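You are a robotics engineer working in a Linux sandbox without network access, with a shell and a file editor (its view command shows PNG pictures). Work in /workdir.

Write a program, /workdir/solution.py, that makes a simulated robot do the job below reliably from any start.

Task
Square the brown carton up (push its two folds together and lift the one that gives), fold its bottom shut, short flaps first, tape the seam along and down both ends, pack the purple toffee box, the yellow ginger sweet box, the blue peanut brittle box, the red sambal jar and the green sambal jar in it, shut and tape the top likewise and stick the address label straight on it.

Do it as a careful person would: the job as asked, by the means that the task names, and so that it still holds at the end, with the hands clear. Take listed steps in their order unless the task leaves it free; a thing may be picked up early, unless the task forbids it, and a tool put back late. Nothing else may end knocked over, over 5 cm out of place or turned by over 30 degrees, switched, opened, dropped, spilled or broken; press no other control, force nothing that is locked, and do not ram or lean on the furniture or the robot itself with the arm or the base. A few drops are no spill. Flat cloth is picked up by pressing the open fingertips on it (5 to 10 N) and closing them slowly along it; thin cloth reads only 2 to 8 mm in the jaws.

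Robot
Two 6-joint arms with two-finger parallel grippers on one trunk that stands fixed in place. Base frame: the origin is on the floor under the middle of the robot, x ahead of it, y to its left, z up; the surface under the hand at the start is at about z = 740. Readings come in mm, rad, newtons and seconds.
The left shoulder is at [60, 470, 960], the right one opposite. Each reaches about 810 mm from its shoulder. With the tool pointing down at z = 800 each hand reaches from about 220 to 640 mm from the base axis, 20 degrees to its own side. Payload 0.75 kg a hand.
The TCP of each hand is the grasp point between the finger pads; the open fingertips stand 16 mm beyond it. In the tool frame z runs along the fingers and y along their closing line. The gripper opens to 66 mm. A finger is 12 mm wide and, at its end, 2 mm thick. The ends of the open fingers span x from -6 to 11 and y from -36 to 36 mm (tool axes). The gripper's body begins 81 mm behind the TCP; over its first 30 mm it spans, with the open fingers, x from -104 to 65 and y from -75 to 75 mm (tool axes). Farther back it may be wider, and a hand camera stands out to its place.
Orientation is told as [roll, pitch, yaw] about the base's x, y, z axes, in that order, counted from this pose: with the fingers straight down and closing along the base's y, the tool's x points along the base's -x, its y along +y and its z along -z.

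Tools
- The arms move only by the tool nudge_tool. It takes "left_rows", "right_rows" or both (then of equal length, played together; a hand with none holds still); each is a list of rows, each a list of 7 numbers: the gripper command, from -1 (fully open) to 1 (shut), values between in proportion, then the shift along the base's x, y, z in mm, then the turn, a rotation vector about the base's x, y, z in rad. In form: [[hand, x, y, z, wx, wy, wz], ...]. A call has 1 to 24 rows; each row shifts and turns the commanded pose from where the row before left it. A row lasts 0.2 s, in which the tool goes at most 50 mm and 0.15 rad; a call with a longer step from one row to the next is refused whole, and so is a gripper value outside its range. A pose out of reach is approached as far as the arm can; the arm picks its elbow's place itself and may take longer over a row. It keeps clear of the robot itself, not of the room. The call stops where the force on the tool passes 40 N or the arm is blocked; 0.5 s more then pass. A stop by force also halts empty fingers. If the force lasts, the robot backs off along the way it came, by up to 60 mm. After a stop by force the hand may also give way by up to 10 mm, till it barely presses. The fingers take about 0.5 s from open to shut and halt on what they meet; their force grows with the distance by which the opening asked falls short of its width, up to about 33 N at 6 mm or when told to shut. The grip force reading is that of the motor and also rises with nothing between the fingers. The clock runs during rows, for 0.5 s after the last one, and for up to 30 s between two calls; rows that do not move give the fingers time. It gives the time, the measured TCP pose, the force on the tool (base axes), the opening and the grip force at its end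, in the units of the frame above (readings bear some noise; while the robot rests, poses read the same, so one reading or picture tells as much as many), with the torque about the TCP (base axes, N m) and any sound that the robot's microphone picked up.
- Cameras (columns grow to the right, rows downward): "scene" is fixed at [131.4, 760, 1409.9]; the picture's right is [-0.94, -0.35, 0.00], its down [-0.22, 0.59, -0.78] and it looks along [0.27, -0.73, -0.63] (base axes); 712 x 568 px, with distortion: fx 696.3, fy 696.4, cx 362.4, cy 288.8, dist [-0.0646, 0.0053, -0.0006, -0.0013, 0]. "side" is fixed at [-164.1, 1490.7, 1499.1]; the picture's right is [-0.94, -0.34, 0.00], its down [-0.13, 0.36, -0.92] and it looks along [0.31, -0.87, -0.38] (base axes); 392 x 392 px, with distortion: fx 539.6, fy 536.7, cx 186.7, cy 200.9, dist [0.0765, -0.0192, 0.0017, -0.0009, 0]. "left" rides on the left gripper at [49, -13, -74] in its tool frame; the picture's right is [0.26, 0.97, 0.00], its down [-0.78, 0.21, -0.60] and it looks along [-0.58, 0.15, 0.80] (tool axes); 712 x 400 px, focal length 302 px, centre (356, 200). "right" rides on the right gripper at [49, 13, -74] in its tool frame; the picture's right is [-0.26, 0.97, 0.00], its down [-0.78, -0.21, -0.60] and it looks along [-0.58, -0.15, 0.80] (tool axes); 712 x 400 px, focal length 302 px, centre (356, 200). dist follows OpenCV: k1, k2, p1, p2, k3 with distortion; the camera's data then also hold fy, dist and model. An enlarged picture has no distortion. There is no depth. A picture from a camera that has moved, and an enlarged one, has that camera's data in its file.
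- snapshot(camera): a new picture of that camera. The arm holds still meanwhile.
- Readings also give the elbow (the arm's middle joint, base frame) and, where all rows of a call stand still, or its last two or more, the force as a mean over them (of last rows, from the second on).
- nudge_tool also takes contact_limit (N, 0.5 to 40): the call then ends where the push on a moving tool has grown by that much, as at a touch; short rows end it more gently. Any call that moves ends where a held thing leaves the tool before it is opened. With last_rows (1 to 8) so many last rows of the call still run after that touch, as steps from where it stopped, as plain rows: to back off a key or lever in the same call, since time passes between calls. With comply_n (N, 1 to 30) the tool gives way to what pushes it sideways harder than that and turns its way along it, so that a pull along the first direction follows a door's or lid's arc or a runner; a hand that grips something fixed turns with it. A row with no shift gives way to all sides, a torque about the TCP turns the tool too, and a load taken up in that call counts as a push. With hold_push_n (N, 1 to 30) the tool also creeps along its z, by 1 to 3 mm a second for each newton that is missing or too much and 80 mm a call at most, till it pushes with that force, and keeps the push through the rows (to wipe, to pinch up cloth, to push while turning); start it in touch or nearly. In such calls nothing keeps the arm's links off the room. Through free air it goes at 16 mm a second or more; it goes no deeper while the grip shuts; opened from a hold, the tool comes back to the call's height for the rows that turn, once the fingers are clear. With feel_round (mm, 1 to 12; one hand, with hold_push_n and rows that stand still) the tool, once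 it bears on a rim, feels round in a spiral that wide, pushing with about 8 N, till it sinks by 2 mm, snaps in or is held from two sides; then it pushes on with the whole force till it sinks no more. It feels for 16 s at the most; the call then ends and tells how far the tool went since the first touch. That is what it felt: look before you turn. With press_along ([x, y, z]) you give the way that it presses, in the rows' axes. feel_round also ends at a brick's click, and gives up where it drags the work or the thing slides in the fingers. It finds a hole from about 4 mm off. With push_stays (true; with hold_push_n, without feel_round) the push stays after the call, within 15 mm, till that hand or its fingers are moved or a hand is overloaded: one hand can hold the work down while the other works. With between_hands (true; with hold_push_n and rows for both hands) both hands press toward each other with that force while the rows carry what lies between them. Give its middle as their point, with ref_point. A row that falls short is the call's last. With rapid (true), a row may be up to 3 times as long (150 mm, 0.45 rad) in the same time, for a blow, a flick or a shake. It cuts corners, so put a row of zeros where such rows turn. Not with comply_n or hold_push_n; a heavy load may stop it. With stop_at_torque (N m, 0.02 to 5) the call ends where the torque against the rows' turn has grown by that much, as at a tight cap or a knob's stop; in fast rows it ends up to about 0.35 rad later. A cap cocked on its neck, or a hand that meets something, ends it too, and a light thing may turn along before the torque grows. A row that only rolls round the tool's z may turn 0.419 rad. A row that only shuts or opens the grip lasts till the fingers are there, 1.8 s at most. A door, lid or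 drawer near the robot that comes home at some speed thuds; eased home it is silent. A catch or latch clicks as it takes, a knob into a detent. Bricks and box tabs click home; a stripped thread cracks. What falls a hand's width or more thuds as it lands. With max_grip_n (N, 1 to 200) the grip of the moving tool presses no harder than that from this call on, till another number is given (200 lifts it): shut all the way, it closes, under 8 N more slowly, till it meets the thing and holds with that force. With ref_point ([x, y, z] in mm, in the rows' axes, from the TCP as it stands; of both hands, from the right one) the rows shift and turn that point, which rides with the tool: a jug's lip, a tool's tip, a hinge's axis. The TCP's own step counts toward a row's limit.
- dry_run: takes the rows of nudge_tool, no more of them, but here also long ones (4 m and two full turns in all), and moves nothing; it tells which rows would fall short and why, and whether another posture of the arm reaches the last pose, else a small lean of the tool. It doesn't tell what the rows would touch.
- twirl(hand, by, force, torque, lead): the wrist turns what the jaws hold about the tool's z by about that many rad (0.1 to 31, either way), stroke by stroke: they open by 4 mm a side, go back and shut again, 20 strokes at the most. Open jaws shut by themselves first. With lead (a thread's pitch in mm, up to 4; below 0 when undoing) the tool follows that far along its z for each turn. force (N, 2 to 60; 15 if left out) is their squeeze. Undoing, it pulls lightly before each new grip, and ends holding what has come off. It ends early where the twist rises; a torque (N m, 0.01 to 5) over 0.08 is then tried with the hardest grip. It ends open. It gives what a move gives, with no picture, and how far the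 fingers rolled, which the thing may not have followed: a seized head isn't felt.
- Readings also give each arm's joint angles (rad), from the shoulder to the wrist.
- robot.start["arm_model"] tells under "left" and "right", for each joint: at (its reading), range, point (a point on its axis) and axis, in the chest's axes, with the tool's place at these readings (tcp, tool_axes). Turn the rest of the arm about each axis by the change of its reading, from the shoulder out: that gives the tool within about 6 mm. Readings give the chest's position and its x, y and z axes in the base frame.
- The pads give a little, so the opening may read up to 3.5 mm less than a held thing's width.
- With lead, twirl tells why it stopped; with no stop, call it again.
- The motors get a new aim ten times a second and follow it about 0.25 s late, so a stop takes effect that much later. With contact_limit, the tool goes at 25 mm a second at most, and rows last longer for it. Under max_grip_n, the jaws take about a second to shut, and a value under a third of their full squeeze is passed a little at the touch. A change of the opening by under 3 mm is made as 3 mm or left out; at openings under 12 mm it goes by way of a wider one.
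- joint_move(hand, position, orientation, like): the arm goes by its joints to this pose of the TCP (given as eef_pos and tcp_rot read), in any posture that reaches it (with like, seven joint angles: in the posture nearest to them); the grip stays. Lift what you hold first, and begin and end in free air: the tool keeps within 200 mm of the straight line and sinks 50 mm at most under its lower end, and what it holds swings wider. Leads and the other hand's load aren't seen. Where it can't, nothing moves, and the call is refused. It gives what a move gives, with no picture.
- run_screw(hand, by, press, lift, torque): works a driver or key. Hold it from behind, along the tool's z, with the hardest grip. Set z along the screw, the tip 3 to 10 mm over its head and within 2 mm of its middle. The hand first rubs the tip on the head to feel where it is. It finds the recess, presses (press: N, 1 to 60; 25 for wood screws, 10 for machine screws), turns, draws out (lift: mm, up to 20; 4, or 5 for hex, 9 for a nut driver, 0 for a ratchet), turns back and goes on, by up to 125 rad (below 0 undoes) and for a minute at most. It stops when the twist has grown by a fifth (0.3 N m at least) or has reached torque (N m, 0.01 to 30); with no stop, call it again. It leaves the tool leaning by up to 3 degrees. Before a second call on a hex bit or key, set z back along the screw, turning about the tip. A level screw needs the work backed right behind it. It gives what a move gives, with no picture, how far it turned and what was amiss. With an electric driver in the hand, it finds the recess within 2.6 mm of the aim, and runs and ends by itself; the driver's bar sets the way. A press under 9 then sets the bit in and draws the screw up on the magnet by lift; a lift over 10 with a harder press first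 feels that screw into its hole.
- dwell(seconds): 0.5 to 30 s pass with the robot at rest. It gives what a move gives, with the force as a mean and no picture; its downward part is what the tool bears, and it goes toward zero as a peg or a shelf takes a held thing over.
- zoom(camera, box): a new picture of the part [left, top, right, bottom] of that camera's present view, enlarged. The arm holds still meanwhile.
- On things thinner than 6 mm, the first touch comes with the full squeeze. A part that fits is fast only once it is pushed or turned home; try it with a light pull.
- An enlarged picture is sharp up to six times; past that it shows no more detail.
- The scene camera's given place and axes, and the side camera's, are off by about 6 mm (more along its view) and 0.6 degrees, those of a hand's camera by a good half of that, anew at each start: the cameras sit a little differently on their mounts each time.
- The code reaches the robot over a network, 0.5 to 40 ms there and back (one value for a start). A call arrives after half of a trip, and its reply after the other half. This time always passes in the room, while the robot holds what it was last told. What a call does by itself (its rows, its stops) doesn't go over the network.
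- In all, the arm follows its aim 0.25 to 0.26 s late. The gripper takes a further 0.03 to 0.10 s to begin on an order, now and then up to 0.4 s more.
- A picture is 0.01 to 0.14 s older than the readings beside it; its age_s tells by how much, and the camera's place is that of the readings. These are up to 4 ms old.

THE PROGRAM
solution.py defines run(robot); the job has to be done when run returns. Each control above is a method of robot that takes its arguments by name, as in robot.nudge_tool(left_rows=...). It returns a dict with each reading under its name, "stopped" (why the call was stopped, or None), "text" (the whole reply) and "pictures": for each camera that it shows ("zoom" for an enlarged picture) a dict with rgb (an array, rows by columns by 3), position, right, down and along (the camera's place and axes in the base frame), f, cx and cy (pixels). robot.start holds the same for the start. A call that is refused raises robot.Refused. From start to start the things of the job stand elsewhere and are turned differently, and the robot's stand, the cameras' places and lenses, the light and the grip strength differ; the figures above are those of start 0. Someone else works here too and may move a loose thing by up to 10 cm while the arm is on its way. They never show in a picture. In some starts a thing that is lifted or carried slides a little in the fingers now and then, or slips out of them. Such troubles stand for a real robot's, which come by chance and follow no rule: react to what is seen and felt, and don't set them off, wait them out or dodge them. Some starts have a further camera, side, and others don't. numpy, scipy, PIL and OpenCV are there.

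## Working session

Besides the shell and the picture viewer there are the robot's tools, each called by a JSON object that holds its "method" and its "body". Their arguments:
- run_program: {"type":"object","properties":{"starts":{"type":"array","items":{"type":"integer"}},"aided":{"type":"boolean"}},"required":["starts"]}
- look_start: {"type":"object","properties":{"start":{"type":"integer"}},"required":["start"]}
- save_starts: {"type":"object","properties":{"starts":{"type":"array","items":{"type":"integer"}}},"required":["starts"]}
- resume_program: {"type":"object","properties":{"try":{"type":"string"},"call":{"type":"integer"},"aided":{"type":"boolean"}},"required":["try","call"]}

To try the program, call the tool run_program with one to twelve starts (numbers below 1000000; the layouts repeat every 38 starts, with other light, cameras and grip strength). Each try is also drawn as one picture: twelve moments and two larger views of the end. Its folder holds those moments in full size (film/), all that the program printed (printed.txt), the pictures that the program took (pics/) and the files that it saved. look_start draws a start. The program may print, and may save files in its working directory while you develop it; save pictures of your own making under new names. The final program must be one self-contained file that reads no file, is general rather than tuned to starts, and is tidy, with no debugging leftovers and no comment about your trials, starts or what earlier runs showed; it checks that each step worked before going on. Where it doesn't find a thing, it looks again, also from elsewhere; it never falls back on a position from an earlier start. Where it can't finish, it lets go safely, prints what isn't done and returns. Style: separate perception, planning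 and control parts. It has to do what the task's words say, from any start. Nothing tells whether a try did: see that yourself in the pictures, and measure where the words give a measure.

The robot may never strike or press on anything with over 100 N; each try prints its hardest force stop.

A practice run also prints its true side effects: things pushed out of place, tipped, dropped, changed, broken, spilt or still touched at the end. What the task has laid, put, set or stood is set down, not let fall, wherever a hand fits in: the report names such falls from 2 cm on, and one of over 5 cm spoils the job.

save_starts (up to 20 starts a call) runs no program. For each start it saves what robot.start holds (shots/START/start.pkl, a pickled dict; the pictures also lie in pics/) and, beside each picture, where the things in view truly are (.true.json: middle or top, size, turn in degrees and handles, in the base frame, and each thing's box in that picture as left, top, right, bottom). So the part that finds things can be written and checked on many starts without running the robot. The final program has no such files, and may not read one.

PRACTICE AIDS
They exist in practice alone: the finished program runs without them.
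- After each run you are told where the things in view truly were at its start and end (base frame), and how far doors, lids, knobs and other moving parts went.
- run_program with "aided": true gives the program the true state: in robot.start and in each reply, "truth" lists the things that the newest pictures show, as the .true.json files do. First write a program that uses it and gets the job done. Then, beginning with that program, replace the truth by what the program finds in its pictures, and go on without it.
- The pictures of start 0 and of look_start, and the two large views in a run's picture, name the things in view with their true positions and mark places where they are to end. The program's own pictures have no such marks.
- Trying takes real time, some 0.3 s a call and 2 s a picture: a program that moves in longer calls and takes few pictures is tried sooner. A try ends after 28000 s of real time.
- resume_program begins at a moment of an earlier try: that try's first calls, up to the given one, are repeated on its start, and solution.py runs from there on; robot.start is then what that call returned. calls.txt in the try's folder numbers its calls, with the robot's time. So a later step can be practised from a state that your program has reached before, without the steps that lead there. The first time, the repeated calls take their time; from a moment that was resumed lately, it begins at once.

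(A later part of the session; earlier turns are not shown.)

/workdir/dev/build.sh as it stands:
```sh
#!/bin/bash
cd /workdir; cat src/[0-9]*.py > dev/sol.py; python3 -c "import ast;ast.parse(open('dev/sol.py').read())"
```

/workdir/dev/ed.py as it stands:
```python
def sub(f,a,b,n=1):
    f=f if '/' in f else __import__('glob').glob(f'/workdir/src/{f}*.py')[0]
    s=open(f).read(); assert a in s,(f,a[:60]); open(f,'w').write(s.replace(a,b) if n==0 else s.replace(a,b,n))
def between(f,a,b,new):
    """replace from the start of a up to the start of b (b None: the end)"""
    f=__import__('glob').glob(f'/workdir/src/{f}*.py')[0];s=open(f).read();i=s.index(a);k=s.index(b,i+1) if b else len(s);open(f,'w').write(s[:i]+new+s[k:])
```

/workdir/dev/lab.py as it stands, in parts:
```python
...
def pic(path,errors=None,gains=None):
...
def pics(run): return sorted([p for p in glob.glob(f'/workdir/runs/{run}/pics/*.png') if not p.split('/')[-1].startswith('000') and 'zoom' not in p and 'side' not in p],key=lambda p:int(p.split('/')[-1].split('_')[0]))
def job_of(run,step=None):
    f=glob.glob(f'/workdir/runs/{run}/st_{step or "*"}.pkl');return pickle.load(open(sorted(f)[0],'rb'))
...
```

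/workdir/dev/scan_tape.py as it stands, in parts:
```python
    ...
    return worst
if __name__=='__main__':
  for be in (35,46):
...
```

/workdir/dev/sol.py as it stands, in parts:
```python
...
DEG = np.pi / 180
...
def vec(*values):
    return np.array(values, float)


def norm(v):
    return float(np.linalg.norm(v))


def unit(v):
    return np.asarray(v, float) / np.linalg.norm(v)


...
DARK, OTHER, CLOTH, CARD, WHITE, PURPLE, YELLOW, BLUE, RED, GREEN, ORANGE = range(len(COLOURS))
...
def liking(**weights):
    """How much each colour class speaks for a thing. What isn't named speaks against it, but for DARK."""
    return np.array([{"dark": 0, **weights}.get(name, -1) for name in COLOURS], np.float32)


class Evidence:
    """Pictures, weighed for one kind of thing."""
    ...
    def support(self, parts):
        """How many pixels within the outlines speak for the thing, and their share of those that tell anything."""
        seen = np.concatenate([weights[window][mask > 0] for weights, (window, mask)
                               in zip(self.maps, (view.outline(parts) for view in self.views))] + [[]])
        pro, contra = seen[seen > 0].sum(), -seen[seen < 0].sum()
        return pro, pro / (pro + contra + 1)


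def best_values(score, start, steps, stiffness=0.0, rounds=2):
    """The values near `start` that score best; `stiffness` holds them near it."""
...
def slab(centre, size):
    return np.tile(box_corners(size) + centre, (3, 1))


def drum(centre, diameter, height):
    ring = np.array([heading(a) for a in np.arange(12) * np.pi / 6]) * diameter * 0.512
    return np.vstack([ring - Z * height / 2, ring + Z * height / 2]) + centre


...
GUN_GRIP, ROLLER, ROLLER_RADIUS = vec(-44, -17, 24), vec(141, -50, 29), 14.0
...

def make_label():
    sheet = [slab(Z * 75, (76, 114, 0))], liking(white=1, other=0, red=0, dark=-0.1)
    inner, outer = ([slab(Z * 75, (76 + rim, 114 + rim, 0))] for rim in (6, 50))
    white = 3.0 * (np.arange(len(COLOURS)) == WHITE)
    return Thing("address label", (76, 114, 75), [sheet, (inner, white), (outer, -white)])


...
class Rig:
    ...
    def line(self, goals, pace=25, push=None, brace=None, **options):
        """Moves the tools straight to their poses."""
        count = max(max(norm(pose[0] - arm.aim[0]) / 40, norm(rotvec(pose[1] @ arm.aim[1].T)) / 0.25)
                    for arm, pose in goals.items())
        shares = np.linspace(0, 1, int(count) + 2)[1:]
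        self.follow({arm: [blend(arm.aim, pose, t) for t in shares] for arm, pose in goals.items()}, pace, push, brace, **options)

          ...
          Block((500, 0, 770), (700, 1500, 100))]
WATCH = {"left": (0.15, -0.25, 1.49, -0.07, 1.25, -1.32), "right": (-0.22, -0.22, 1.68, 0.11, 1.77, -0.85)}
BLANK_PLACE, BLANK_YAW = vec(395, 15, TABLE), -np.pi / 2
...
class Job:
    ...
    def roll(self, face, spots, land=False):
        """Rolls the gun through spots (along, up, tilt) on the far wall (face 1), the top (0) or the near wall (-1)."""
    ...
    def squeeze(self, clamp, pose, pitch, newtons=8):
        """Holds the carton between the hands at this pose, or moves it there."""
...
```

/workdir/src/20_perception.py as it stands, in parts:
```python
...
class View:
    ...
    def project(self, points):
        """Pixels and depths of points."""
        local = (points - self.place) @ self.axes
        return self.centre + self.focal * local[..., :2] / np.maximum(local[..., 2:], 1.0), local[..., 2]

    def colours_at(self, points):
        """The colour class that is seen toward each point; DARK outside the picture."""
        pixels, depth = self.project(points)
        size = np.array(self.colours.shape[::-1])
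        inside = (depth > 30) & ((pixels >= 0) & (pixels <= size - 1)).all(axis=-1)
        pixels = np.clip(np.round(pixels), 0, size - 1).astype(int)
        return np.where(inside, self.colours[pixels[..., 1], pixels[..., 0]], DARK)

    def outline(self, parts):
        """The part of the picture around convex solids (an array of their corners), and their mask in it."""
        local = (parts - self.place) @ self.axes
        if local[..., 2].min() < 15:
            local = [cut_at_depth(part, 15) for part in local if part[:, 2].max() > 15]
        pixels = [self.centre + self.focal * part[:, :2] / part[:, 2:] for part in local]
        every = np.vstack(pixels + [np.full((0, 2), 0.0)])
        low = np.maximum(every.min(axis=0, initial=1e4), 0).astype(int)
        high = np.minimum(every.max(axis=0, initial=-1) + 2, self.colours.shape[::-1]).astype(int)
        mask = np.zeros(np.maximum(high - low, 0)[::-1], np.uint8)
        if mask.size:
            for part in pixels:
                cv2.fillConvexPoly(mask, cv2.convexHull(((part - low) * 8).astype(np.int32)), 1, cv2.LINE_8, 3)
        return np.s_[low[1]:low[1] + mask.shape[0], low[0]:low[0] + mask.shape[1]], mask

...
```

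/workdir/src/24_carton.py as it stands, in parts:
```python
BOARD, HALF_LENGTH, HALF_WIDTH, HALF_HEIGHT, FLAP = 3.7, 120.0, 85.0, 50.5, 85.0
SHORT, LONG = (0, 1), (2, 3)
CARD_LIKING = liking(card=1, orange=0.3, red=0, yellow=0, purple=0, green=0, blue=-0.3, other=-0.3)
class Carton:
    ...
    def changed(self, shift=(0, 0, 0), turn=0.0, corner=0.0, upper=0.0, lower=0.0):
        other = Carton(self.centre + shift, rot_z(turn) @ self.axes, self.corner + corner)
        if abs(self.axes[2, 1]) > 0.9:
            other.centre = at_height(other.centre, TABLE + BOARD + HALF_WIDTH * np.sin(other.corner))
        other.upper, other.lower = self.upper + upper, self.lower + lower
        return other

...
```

View /workdir/dev/v.png

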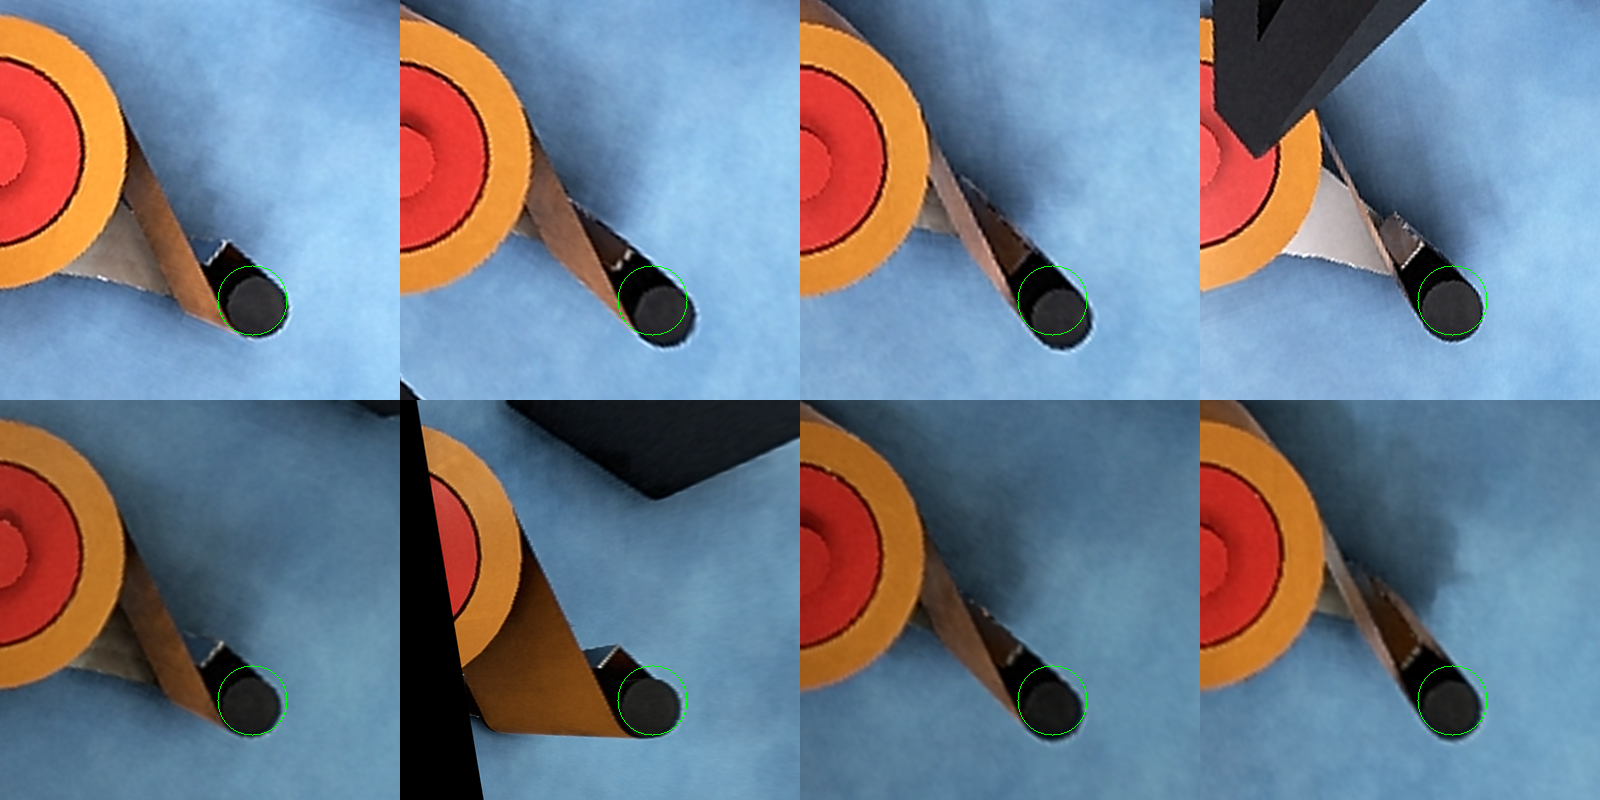

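```bash
cd /workdir/dev; cat > rect.py <<'E'
from lab import *
def face(v,c,k,res=.5):
    """k: 1 far wall, -1 near wall, 0 top"""
    a,b=np.meshgrid(np.arange(-100,100,res),np.arange(70,-70,-res))
    P=np.stack([a*0+124*k,a*k,b],-1) if k else np.stack([a*1.4,b*1.4,a*0+53],-1)
    px,d=v.project(c.centre+P@c.axes.T);im=cv2.remap(v.rgb,*px.astype(np.float32).transpose(2,0,1),cv2.INTER_CUBIC)
    for z in range(-50,51,10): cv2.line(im,(0,int((70-z)/res)),(10+10*(z%50==0),int((70-z)/res)),(0,255,0),1)
    cv2.putText(im,getattr(v,'name','')+f' {k}',(24,14),0,.5,(255,255,0),1)
    n=c.axes[:,0]*k if k else Z;w=v.place-(c.at(124*k,0,0) if k else c.at(0,0,53))
    return im,unit(w)@n/norm(w)*v.focal[0]*(v.colours_at(c.centre+P[::9,::9]@c.axes.T)!=DARK).mean()
def montage(ims,n=4):
    ims+=[ims[0]*0]*(-len(ims)%n);cv2.imwrite('/workdir/dev/v.png',np.vstack([np.hstack(ims[i:i+n]) for i in range(0,len(ims),n)])[...,::-1])
if __name__=='__main__':
    ims=[]
    for spec in sys.argv[1:]:
        run,step,lo,hi=spec.split(':');j=job_of(run,step)[0]
        V=[pic(p,j.eyes.errors) for p in pics(run) if int(lo)<=int(p.split('/')[-1].split('_')[0])<=int(hi)]
        for k in (1,-1): ims+=[x[0] for x in sorted((face(v,j.place.carton,k) for v in V),key=lambda x:-x[1])[:2]]
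    montage(ims)
E
ls ../runs/093_start28/pics | grep -E "left|right" | grep png | tail -22 | tr '\n' ' '; python3 rect.py 093_start28:fail:640:999 093_start28:turn_over:395:480 093_start3:turn_over:385:480 092_start26:stick_label:1:999
```

```text
299_left.png 300_right.png 400_left.png 401_right.png 403_left.png 417_left.png 419_left.png 439_left.png 441_left.png 456_left.png 458_left.png 473_left.png 476_left.png 490_left.png 507_left.png 508_right.png 553_left.png 554_right.png 576_right.png 587_left.png 588_right.png 652_right.png 
```

View /workdir/dev/v.png

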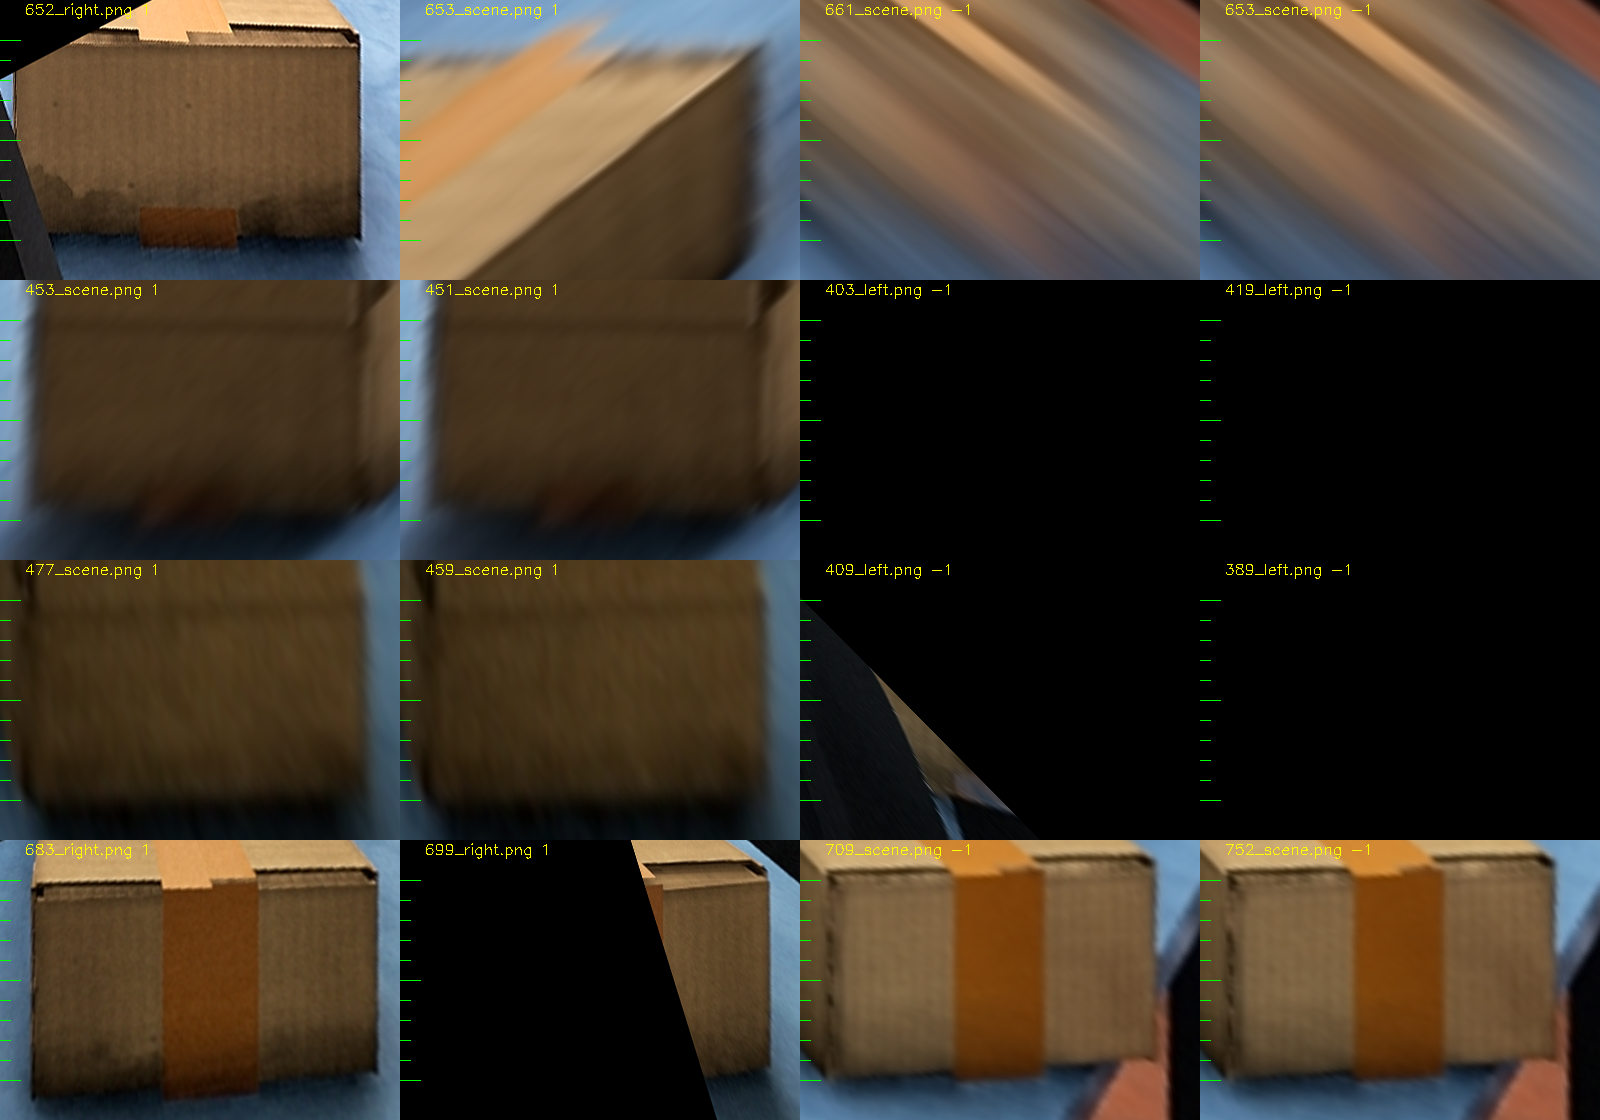

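```bash
cd /workdir/dev; python3 - <<'E'
from ed import *
sub('50','WATCH = {"left": (0.15, -0.25, 1.49, -0.07, 1.25, -1.32), "right": (-0.22, -0.22, 1.68, 0.11, 1.77, -0.85)}','WATCH = {"left": (0.05, -0.05, 1.61, 0.36, 1.64, -1.68), "right": (0.0, -0.21, 1.78, 0.27, 1.62, -1.53)}')
sub('20','''    def outline(self, parts):''','''    def rgb_at(self, grid):
        """The picture as it falls on a grid of points."""
        return cv2.remap(self.rgb, self.project(grid)[0].astype(np.float32), None, cv2.INTER_LINEAR)

    def outline(self, parts):''')
open('/workdir/src/24_carton.py','a').write('''
    def grid(self, along, across, up):
        """Points of the carton's frame in rows and columns; one of the coordinates is a single number."""
        return self.centre + np.stack(np.meshgrid(along, across, up, indexing="ij"), -1).squeeze() @ self.axes.T

    def on_seam(self, view):
        """The carton moved sideways and turned so that its seam is where a view from close above shows it."""
        along, across = np.arange(-100, 116, 2.0), np.arange(-36, 36, 0.5)
        grid = self.grid(along, across, TOP)
        shade = np.log(self.brightness(view, grid) + 10)
        card = np.isin(view.colours_at(grid), (CARD, ORANGE))
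        ridge = np.minimum(np.roll(shade, 7, 1), np.roll(shade, -7, 1)) - shade
        ridge = cv2.blur(np.clip(ridge, 0, 0.5) * np.roll(card, 9, 1) * np.roll(card, -9, 1), (3, 1))
        lines = [(offset, slope) for offset in np.arange(-16, 16, 0.5) for slope in np.arange(-0.1, 0.1, 0.004)]
        scores = [ridge[np.arange(len(along)), np.searchsorted(across, offset + slope * along - 0.25)].mean() for offset, slope in lines]
        offset, slope = lines[int(np.argmax(scores))]
        DEV.say('seam', offset, slope / DEG, max(scores))
        return self.changed(self.axes[:, 1] * offset, slope) if max(scores) > 0.05 else self
'''.replace('self.brightness(view, grid)','view.rgb_at(grid).mean(axis=2)'))
sub('24','SHORT, LONG =','END, TOP = HALF_LENGTH + BOARD, HALF_HEIGHT + BOARD / 2\nSHORT, LONG =')
sub('22','''def make_label():''','''def find_roller(view, gun, axes):
    """By how much, along the given axes, the roller and the tape that runs to it are seen beside where they should be."""
    evidence = Evidence([view], liking(orange=1, card=0.7, red=0.7, other=-0.3, dark=-0.2))
    band = np.vstack([slab(point, (2, 2, 48))[:12] for point in (ROLLER - (9, 6, 0), ROLLER + (-36, 36, 0))])
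    parts = np.array([drum(ROLLER, 22, 48), band]) @ gun[1].T + gun[0]
    starts = [vec(across, up) for across in range(-24, 25, 6) for up in (-6, 0, 6)]

    def score(values):
        return evidence.score(parts + axes @ values)

    best = best_values(score, max(starts, key=score), (3, 3), 3.0)
    pixels, share = evidence.support(parts + axes @ best)
    DEV.say('roller', best, pixels, share)
    return best if share > 0.8 and pixels > 500 else np.zeros(2)


def make_label():''')
E
bash build.sh; for r in 093_start28 093_start3 091_start26 080_start26; do ls ../runs/$r/pics | grep left.png | tr '\n' ' '; echo; grep -E "seat|bring" ../runs/$r/log.txt | cut -c1-100; done
```

```text
000_left.png 008_left.png 013_left.png 017_left.png 023_left.png 027_left.png 032_left.png 037_left.png 042_left.png 047_left.png 051_left.png 056_left.png 062_left.png 077_left.png 094_left.png 110_left.png 124_left.png 139_left.png 158_left.png 209_left.png 225_left.png 262_left.png 299_left.png 400_left.png 403_left.png 417_left.png 419_left.png 439_left.png 441_left.png 456_left.png 458_left.png 473_left.png 476_left.png 490_left.png 507_left.png 553_left.png 587_left.png 
   seat 47.91 [-2.3  1.8] 50550.0 0.95
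  bring R[169   2  81]m[ 1 -1 -3]F[-4 -4 -7] true[173   9  81] w22 L[-62   5  56] T[334, -143, 876] 
== bring_back call 479 sim 664 real 1075 T[343, -158, 792] 143/90 w88~,88~ B 90~ 90~ 90~ 90~ T -0 0~
   seat 48.28 [-2.   2.8] 45501.0 0.95
  bring R[183  -4  83]m[-1  0 -5]F[-3 -3 -5] true[179  18  86] w22 L[-49   2  53] T[349, -153, 792] 
000_left.png 008_left.png 013_left.png 017_left.png 022_left.png 027_left.png 032_left.png 037_left.png 042_left.png 047_left.png 051_left.png 056_left.png 062_left.png 072_left.png 086_left.png 101_left.png 115_left.png 129_left.png 148_left.png 201_left.png 217_left.png 254_left.png 289_left.png 389_left.png 392_left.png 405_left.png 407_left.png 409_left.png 424_left.png 426_left.png 440_left.png 444_left.png 462_left.png 466_left.png 480_left.png 497_left.png 542_left.png 
   seat 38.94 [-5.5  8.3] 51208.0 0.98
  bring R[172 -19  78]m[ 0  1 -2]F[-3 -3 -6] true[173  -3  81] w22 L[-61   2  54] T[334, -144, 878] 
== bring_back call 472 sim 633 real 1011 T[350, -155, 792] 143/90 w89~,89~ B 90~ 90~ 90~ 90~ T 1~ 0~
615_left.png 
   seat 38.43 [-1.2  1.4] 46229.0 0.96
  bring R[177 -35  87]m[ 1 -4 -6]F[-1 -1 -3] true[168 -31  92] w22 L[-53   0  53] T[361, -157, 792] 
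```

```bash
cd /workdir; wc -l src/*; cat src/10_geometry.py src/20_perception.py
```

```text
  203 src/10_geometry.py
  199 src/20_perception.py
  224 src/22_models.py
  108 src/24_carton.py
  186 src/30_planning.py
  185 src/32_hands.py
  272 src/40_control.py
  188 src/50_job.py
   82 src/52_square.py
  122 src/54_flaps.py
  100 src/56_tape.py
   59 src/58_move.py
   34 src/60_pack.py
   62 src/62_label.py
   11 src/90_steps.py
 2035 total
"""Set up a carton, pack it, tape it and label it with two arms.

The file has five parts: geometry and kinematics, perception, planning, control and the job itself.
Lengths are in mm, angles in rad and forces in N. A pose is a pair (position, rotation matrix).
"""
import itertools
import re

import cv2
import numpy as np
from scipy.optimize import minimize
from scipy.spatial import cKDTree
from scipy.spatial.transform import Rotation

# ======================================================================================================
# Geometry and kinematics
# ======================================================================================================

DEG = np.pi / 180
X, Y, Z = np.eye(3)
TABLE = 740.0
SIDES = ("left", "right")


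class Trouble(Exception):
    """A step did not work out."""


class Touch(Trouble):
    """An arm has met something."""


class Slip(Trouble):
    """What a hand held has left it."""


def vec(*values):
    return np.array(values, float)


def norm(v):
    return float(np.linalg.norm(v))


def unit(v):
    return np.asarray(v, float) / np.linalg.norm(v)


def flat(v):
    return vec(v[0], v[1], 0)


def at_height(p, z):
    return vec(p[0], p[1], z)


def cross(a, b):
    return np.array([a[1] * b[2] - a[2] * b[1], a[2] * b[0] - a[0] * b[2], a[0] * b[1] - a[1] * b[0]])


def wrap(angle, period=2 * np.pi):
    return (angle + period / 2) % period - period / 2


def rot(v):
    """The matrix of a rotation vector."""
    return cv2.Rodrigues(np.asarray(v, float))[0]


def rotvec(matrix):
    return Rotation.from_matrix(matrix).as_rotvec()


def rot_y(a):
    c, s = np.cos(a), np.sin(a)
    return np.array([[c, 0, s], [0, 1, 0], [-s, 0, c]])


def rot_z(a):
    c, s = np.cos(a), np.sin(a)
    return np.array([[c, -s, 0], [s, c, 0], [0, 0, 1]])


def heading(yaw):
    return vec(np.cos(yaw), np.sin(yaw), 0)


def mix(a, b, angle):
    """The direction that is turned by the angle from a toward b."""
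    return a * np.cos(angle) + b * np.sin(angle)


def frame(z, y=None, x=None):
    """Axes with the given z, and with y or x as near as can be to the one given."""
    z = unit(z)
    if y is None:
        y = cross(z, x)
    y = unit(y - z * (y @ z))
    return np.column_stack([cross(y, z), y, z])


def blend(a, b, t):
    """The pose that lies the share t of the way from a to b."""
    return a[0] + (b[0] - a[0]) * t, rot(rotvec(b[1] @ a[1].T) * t) @ a[1]


def shifted(pose, by):
    return pose[0] + by, pose[1]


def turned(pose, matrix, about):
    return about + matrix @ (pose[0] - about), matrix @ pose[1]


def placed(point, axes, local):
    """The pose with these axes that has its own point `local` at `point`."""
    return point - axes @ local, axes


def chained(pose, local):
    """The pose that is `local` in the frame of `pose`."""
    return pose[0] + pose[1] @ local[0], pose[1] @ local[1]


def inverse(pose):
    return -pose[1].T @ pose[0], pose[1].T


def box_corners(size):
    return np.array(list(itertools.product((-0.5, 0.5), repeat=3))) * size


UPPER_ARM, FOREARM, WRIST, ELBOW_OFFSET = 305.9, 300.0, 199.8, 0.1965
JOINT_LOW = vec(-3.0, -1.76, 0.42, -3.0, -1.78, -3.0)
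JOINT_HIGH = vec(3.0, 1.17, 3.03, 3.0, 2.14, 3.0)
TIP = vec(2.5, 0, 16)


class Kinematics:
    """One arm. Joint angles are as they are read; `zero` is what the true angles have beyond that."""

    def __init__(self, side):
        self.sign = 1 if side == "right" else -1
        self.shoulder = vec(60, -470 * self.sign, 960)
        self.zero = np.zeros(6)

    def chain(self, q):
        """TCP, tool axes, elbow, wrist and the six joint axes at the true angles q."""
        base = rot_z(self.sign * q[0])
        elbow = self.shoulder + (base @ rot_y(q[1] + ELBOW_OFFSET))[:, 2] * UPPER_ARM
        fore = base @ rot_y(q[1] + q[2])
        wrist = elbow + fore[:, 2] * FOREARM
        rolled = fore @ rot_z(self.sign * q[3])
        tool = rolled @ rot_y(q[4]) @ rot_z(self.sign * q[5])
        axes = [Z * self.sign, base[:, 1], base[:, 1], fore[:, 2] * self.sign, rolled[:, 1], tool[:, 2] * self.sign]
        return wrist + tool[:, 2] * WRIST, tool, elbow, wrist, axes

    def pose(self, q):
        return self.chain(q + self.zero)[:2]

    def read_pose(self, q):
        """The pose that the robot itself reckons from these angles."""
        return self.chain(q)[:2]

    def solutions(self, pose):
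        """The joint angles for a pose, with the wrist bent forward and backward; none if out of reach."""
        reach = pose[0] - pose[1][:, 2] * WRIST - self.shoulder
        d, r = norm(reach), np.hypot(*reach[:2])
        if not 30 < d < UPPER_ARM + FOREARM - 0.1:
            return []
        turn = np.arctan2(reach[1], reach[0])
        upper = np.arctan2(r, reach[2]) - np.arccos((UPPER_ARM ** 2 + d * d - FOREARM ** 2) / (2 * UPPER_ARM * d))
        fore = np.arctan2(r - UPPER_ARM * np.sin(upper), reach[2] - UPPER_ARM * np.cos(upper))
        fore = upper + (fore - upper) % (2 * np.pi)
        m = (rot_z(turn) @ rot_y(fore)).T @ pose[1]
        return [vec(self.sign * turn, upper - ELBOW_OFFSET, fore - upper + ELBOW_OFFSET,
                    self.sign * np.arctan2(b * m[1, 2], b * m[0, 2]), b * np.arccos(np.clip(m[2, 2], -1, 1)),
                    self.sign * np.arctan2(b * m[2, 1], -b * m[2, 0])) - self.zero for b in (1, -1)]

    def nearest(self, start, pose, point=TIP):
        """Angles near `start` that bring the tool's `point` to where the pose has it, and the axes nearly."""
        q, goal = start.copy(), pose[0] + pose[1] @ point
        for _ in range(30):
            p, tool, elbow, wrist, axes = self.chain(q + self.zero)
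            p = p + tool @ point
            pivots = (self.shoulder, self.shoulder, elbow, wrist, wrist, wrist)
            jacobian = np.array([np.r_[cross(a, p - o), 150 * a] for a, o in zip(axes, pivots)]).T
            miss = np.r_[goal - p, 150 * rotvec(pose[1] @ tool.T)]
            pull, normal = jacobian.T @ miss + 50 * (start - q), jacobian.T @ jacobian + 50 * np.eye(6)
            step = np.linalg.solve(normal, pull)
            held = (q <= JOINT_LOW) & (step < 0) | (q >= JOINT_HIGH) & (step > 0)
            if held.any():
                step = np.linalg.solve(normal + np.diag(held * 1e10), pull)
            q = np.clip(q + step * min(1, 0.3 / (np.abs(step).max() + 1e-9)), JOINT_LOW, JOINT_HIGH)
            if np.abs(step).max() < 2e-4:
                break
        return q


def joint_margin(q):
    return float(np.minimum(q - JOINT_LOW, JOINT_HIGH - q).min())


# ======================================================================================================
# Perception
# ======================================================================================================

COLOURS = ("dark", "other", "cloth", "card", "white", "purple", "yellow", "blue", "red", "green", "orange")
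DARK, OTHER, CLOTH, CARD, WHITE, PURPLE, YELLOW, BLUE, RED, GREEN, ORANGE = range(len(COLOURS))


def hues(rgb, blur=0.7):
    """Hue in degrees, strength and value up to 255."""
    hue, strength, value = cv2.split(cv2.cvtColor(cv2.GaussianBlur(rgb.astype(np.float32), (0, 0), blur), cv2.COLOR_RGB2HSV))
    return hue, strength * 255, value


def white_balance(views):
    """Gains for red, green and blue that make the robot's black about neutral and give brown card its usual hue."""
    pixels = np.vstack([cv2.blur(view.rgb, (5, 5))[::3, ::3].reshape(-1, 3) for view in views]) + 0.5
    ratios = pixels / pixels[:, 1:2]
    black = (pixels.min(axis=1) > 0.7 * pixels.max(axis=1)) & (pixels[:, 1] > 25) & (pixels[:, 1] < 80)
    gains = np.median(ratios[black], axis=0) ** -0.55 if black.sum() > 300 else np.ones(3)
    hue, strength, value = (part.ravel() for part in hues((pixels * gains)[:, None], 0.01))
    card = (hue > 24) & (hue < 48) & (strength > 70) & (strength < 165) & (value > 80) & (value < 245)
    if card.sum() > 300:
        red, _, blue = np.median(ratios[card], axis=0) * gains
        gains[0] *= np.clip((blue + (1 - blue) * 60 / 35) / red, 0.95, 1.05)
    return gains


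def sort_colours(rgb):
    """The colour class of each pixel. DARK is the robot or deep shade, CLOTH the table's top."""
    hue, strength, value = hues(rgb)
    bluish = (hue > 180) & (hue < 240) & (strength > 30)
    lit = bluish & (value > 110)
    usual_hue, usual = (np.median(hue[lit]), np.median(strength[lit])) if lit.sum() > 20000 else (206, 100)
    classes = [(DARK, (value < 42) | (value < 120) & (strength * value < 22 * 255)),
               (BLUE, bluish & (hue > usual_hue + 3) & (strength > usual + 15)
                & (5 * (hue - usual_hue) + strength - usual > 75)),
               (CLOTH, bluish),
               (WHITE, (strength < 42) & (value > 140)),
               (PURPLE, (hue >= 250) & (hue < 320) & (strength > 45)),
               (GREEN, (hue > 85) & (hue < 160) & (strength > 65)),
               (YELLOW, (hue > 42) & (hue < 68) & (strength > 80)),
               (RED, ((hue > 345) | (hue < 9)) & (strength > 120)),
               (ORANGE, (hue > 22) & (hue <= 42) & (strength > 172)),
               (CARD, (hue > 23) & (hue <= 42) & (strength > 66))]
    return np.select([where for _, where in classes], [name for name, _ in classes], OTHER).astype(np.uint8)


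class View:
    """A picture without distortion, and the place of its camera."""

    def __init__(self, picture, source, arm=None, gains=1.0):
        self.source, self.q = source, None if arm is None else arm.q.copy()
        self.rgb = np.ascontiguousarray(picture["rgb"], np.uint8)
        self.focal = vec(picture["f"], picture.get("fy") or picture["f"])
        self.centre = vec(picture["cx"], picture["cy"]) - 0.5
        if picture.get("dist") is not None:
            lens = np.array([[self.focal[0], 0, self.centre[0]], [0, self.focal[1], self.centre[1]], [0, 0, 1]])
            self.rgb = cv2.undistort(self.rgb, lens, np.asarray(picture["dist"], float))
        axes = np.column_stack([picture["right"], picture["down"], picture["along"]])
        self.told = np.asarray(picture["position"], float), Rotation.from_matrix(axes).as_matrix()
        self.place, self.axes = self.told
        self.colours = sort_colours(self.rgb * gains)

    def corrected(self, errors, arm=None):
        """The camera's pose, given its errors: shift and turn on its mount, then the zeros of the arm's joints."""
        place, axes = self.told
        if arm is not None:
            read, true = arm.read_pose(self.q), arm.read_pose(self.q + errors[6:])
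            change = true[1] @ read[1].T
            place, axes = true[0] + change @ (place - read[0]), change @ axes
        return place + axes @ errors[:3], axes @ rot(errors[3:6])

    def project(self, points):
        """Pixels and depths of points."""
        local = (points - self.place) @ self.axes
        return self.centre + self.focal * local[..., :2] / np.maximum(local[..., 2:], 1.0), local[..., 2]

    def colours_at(self, points):
        """The colour class that is seen toward each point; DARK outside the picture."""
        pixels, depth = self.project(points)
        size = np.array(self.colours.shape[::-1])
        inside = (depth > 30) & ((pixels >= 0) & (pixels <= size - 1)).all(axis=-1)
        pixels = np.clip(np.round(pixels), 0, size - 1).astype(int)
        return np.where(inside, self.colours[pixels[..., 1], pixels[..., 0]], DARK)

    def rgb_at(self, grid):
        """The picture as it falls on a grid of points."""
        return cv2.remap(self.rgb, self.project(grid)[0].astype(np.float32), None, cv2.INTER_LINEAR)

    def outline(self, parts):
        """The part of the picture around convex solids (an array of their corners), and their mask in it."""
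        local = (parts - self.place) @ self.axes
        if local[..., 2].min() < 15:
            local = [cut_at_depth(part, 15) for part in local if part[:, 2].max() > 15]
        pixels = [self.centre + self.focal * part[:, :2] / part[:, 2:] for part in local]
        every = np.vstack(pixels + [np.full((0, 2), 0.0)])
        low = np.maximum(every.min(axis=0, initial=1e4), 0).astype(int)
        high = np.minimum(every.max(axis=0, initial=-1) + 2, self.colours.shape[::-1]).astype(int)
        mask = np.zeros(np.maximum(high - low, 0)[::-1], np.uint8)
        if mask.size:
            for part in pixels:
                cv2.fillConvexPoly(mask, cv2.convexHull(((part - low) * 8).astype(np.int32)), 1, cv2.LINE_8, 3)
        return np.s_[low[1]:low[1] + mask.shape[0], low[0]:low[0] + mask.shape[1]], mask

    def sights(self, pixels):
        """Unit directions, in the camera's own axes, of pixels."""
        rays = np.c_[(pixels - self.centre) / self.focal, np.ones(len(pixels))]
        return rays / np.linalg.norm(rays, axis=1)[:, None]


def cut_at_depth(corners, depth):
    """Corners of what is left of a convex solid beyond a depth."""
    far, near = corners[corners[:, 2] > depth][:, None], corners[corners[:, 2] <= depth][None]
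    cuts = far + (near - far) * (depth - far[..., 2:]) / (near[..., 2:] - far[..., 2:])
    return np.vstack([far[:, 0], cuts.reshape(-1, 3)])


def find_features(view):
    """Pixels and descriptors of spots that can be told again, and whether each has the table's blue."""
    dark = cv2.morphologyEx((view.colours == DARK).astype(np.uint8), cv2.MORPH_OPEN, np.ones((9, 9), np.uint8))
    bright = 1 - cv2.dilate(dark, np.ones((13, 13), np.uint8))
    spots, words = cv2.SIFT_create(1500, contrastThreshold=0.012).detectAndCompute(
        cv2.cvtColor(view.rgb, cv2.COLOR_RGB2GRAY), bright)
    if len(spots) < 2:
        return np.zeros((2, 2)), np.zeros((2, 128), np.float32), np.zeros(2, bool)
    pixels = np.array([s.pt for s in spots]) - 0.25
    blue = cv2.erode((view.colours == CLOTH).astype(np.uint8), np.ones((11, 11), np.uint8))
    return pixels, np.sqrt(words / words.sum(axis=1, keepdims=True)), blue[tuple(pixels[:, ::-1].astype(int).T)] > 0


class Calibration:
    """The zeros of the joints and the errors of the camera mounts, from spots that several pictures share."""

    SPREAD = {"left": np.r_[[3] * 3, [0.4 * DEG] * 3, [2 * DEG] * 6], "right": np.r_[[3] * 3, [0.4 * DEG] * 3, [2 * DEG] * 6],
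              "scene": np.r_[[7] * 3, [0.6 * DEG] * 3]}

    def __init__(self, views, arms):
        self.views, self.arms = views, arms
        self._match()
        x = np.zeros(sum(map(len, self.SPREAD.values())))
        for scale in (20, 10, 5, 2.5, 1.5, 1):
            use = np.abs(self._misfit(x, slice(None))).max(axis=1) < 4 * scale
            for _ in range(3):
                misfit = self._misfit(x, use)
                slopes = np.column_stack([(self._misfit(x + d, use) - misfit).ravel() / 1e-3 for d in 1e-3 * np.eye(len(x))])
                weight = np.repeat(1 / (scale ** 2 + (misfit ** 2).sum(axis=1)), 2)
                x -= np.linalg.solve(slopes.T @ (slopes * weight[:, None]) + np.eye(len(x)),
                                     slopes.T @ (weight * misfit.ravel()) + x)
        self.errors = self._split(x)
        self.agree = np.abs(self._misfit(x, slice(None))).max(axis=1) < 1.5
        self.points = self._triangulate(x)

    def _match(self):
        features = [find_features(view) for view in self.views]
        pairs, sights, on_table = [], [], []
        for i, j in itertools.combinations(range(len(self.views)), 2):
            if self.views[i].source == self.views[j].source == "scene":
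                continue
            likeness = features[i][1] @ features[j][1].T
            rows, partner = np.arange(len(likeness)), likeness.argmax(axis=1)
            mutual, best = likeness.argmax(axis=0)[partner] == rows, likeness[rows, partner]
            likeness[rows, partner] = 0
            good = mutual & (1 - best < 0.64 * (1 - likeness.max(axis=1)))
            pairs += [(i, j)] * int(good.sum())
            sights.append(np.stack([self.views[i].sights(features[i][0][good]),
                                    self.views[j].sights(features[j][0][partner[good]])], axis=1))
            on_table.append(features[i][2][good] & features[j][2][partner[good]])
        self.pairs, self.sights, self.on_table = np.array(pairs), np.vstack(sights), np.concatenate(on_table)

    def _split(self, x):
        parts = np.split(x, np.cumsum([len(s) for s in self.SPREAD.values()])[:-1])
        return {name: part * spread for (name, spread), part in zip(self.SPREAD.items(), parts)}

    def _rays(self, x, use):
        errors = self._split(x)
        poses = [view.corrected(errors[view.source], self.arms.get(view.source)) for view in self.views]
        places, axes = (np.array(part)[self.pairs[use]] for part in zip(*poses))
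        return places, np.einsum("nkij,nkj->nki", axes, self.sights[use])

    def _misfit(self, x, use):
        """In about pixels: how far two rays pass each other, or how far apart they meet the table."""
        places, rays = self._rays(x, use)
        normals = np.cross((places[:, 1] - places[:, 0])[:, None], rays)
        passing = 300 * (normals[:, 0] * rays[:, 1]).sum(axis=1) / np.sqrt((normals ** 2).sum(axis=(1, 2)) + 1e-9)
        down = np.maximum(-rays[..., 2], 0.1)
        length = (places[..., 2] - TABLE) / down
        met = (places + rays * length[..., None])[..., :2]
        apart = 300 * (met[:, 1] - met[:, 0]) / np.linalg.norm(length / np.sqrt(down), axis=1)[:, None]
        return np.where(self.on_table[use, None], apart, np.c_[passing, 0 * passing])

    def _triangulate(self, x):
        places, rays = self._rays(x, self.agree & ~self.on_table)
        across = np.cross(rays[:, 0], rays[:, 1])
        sine = np.linalg.norm(across, axis=1)
        length = (np.cross(places[:, 1] - places[:, 0], rays[:, 1]) * across).sum(axis=1) / (sine ** 2 + 1e-9)
        return (places[:, 0] + rays[:, 0] * length[:, None])[(sine > 0.15) & (length > 120)]
```

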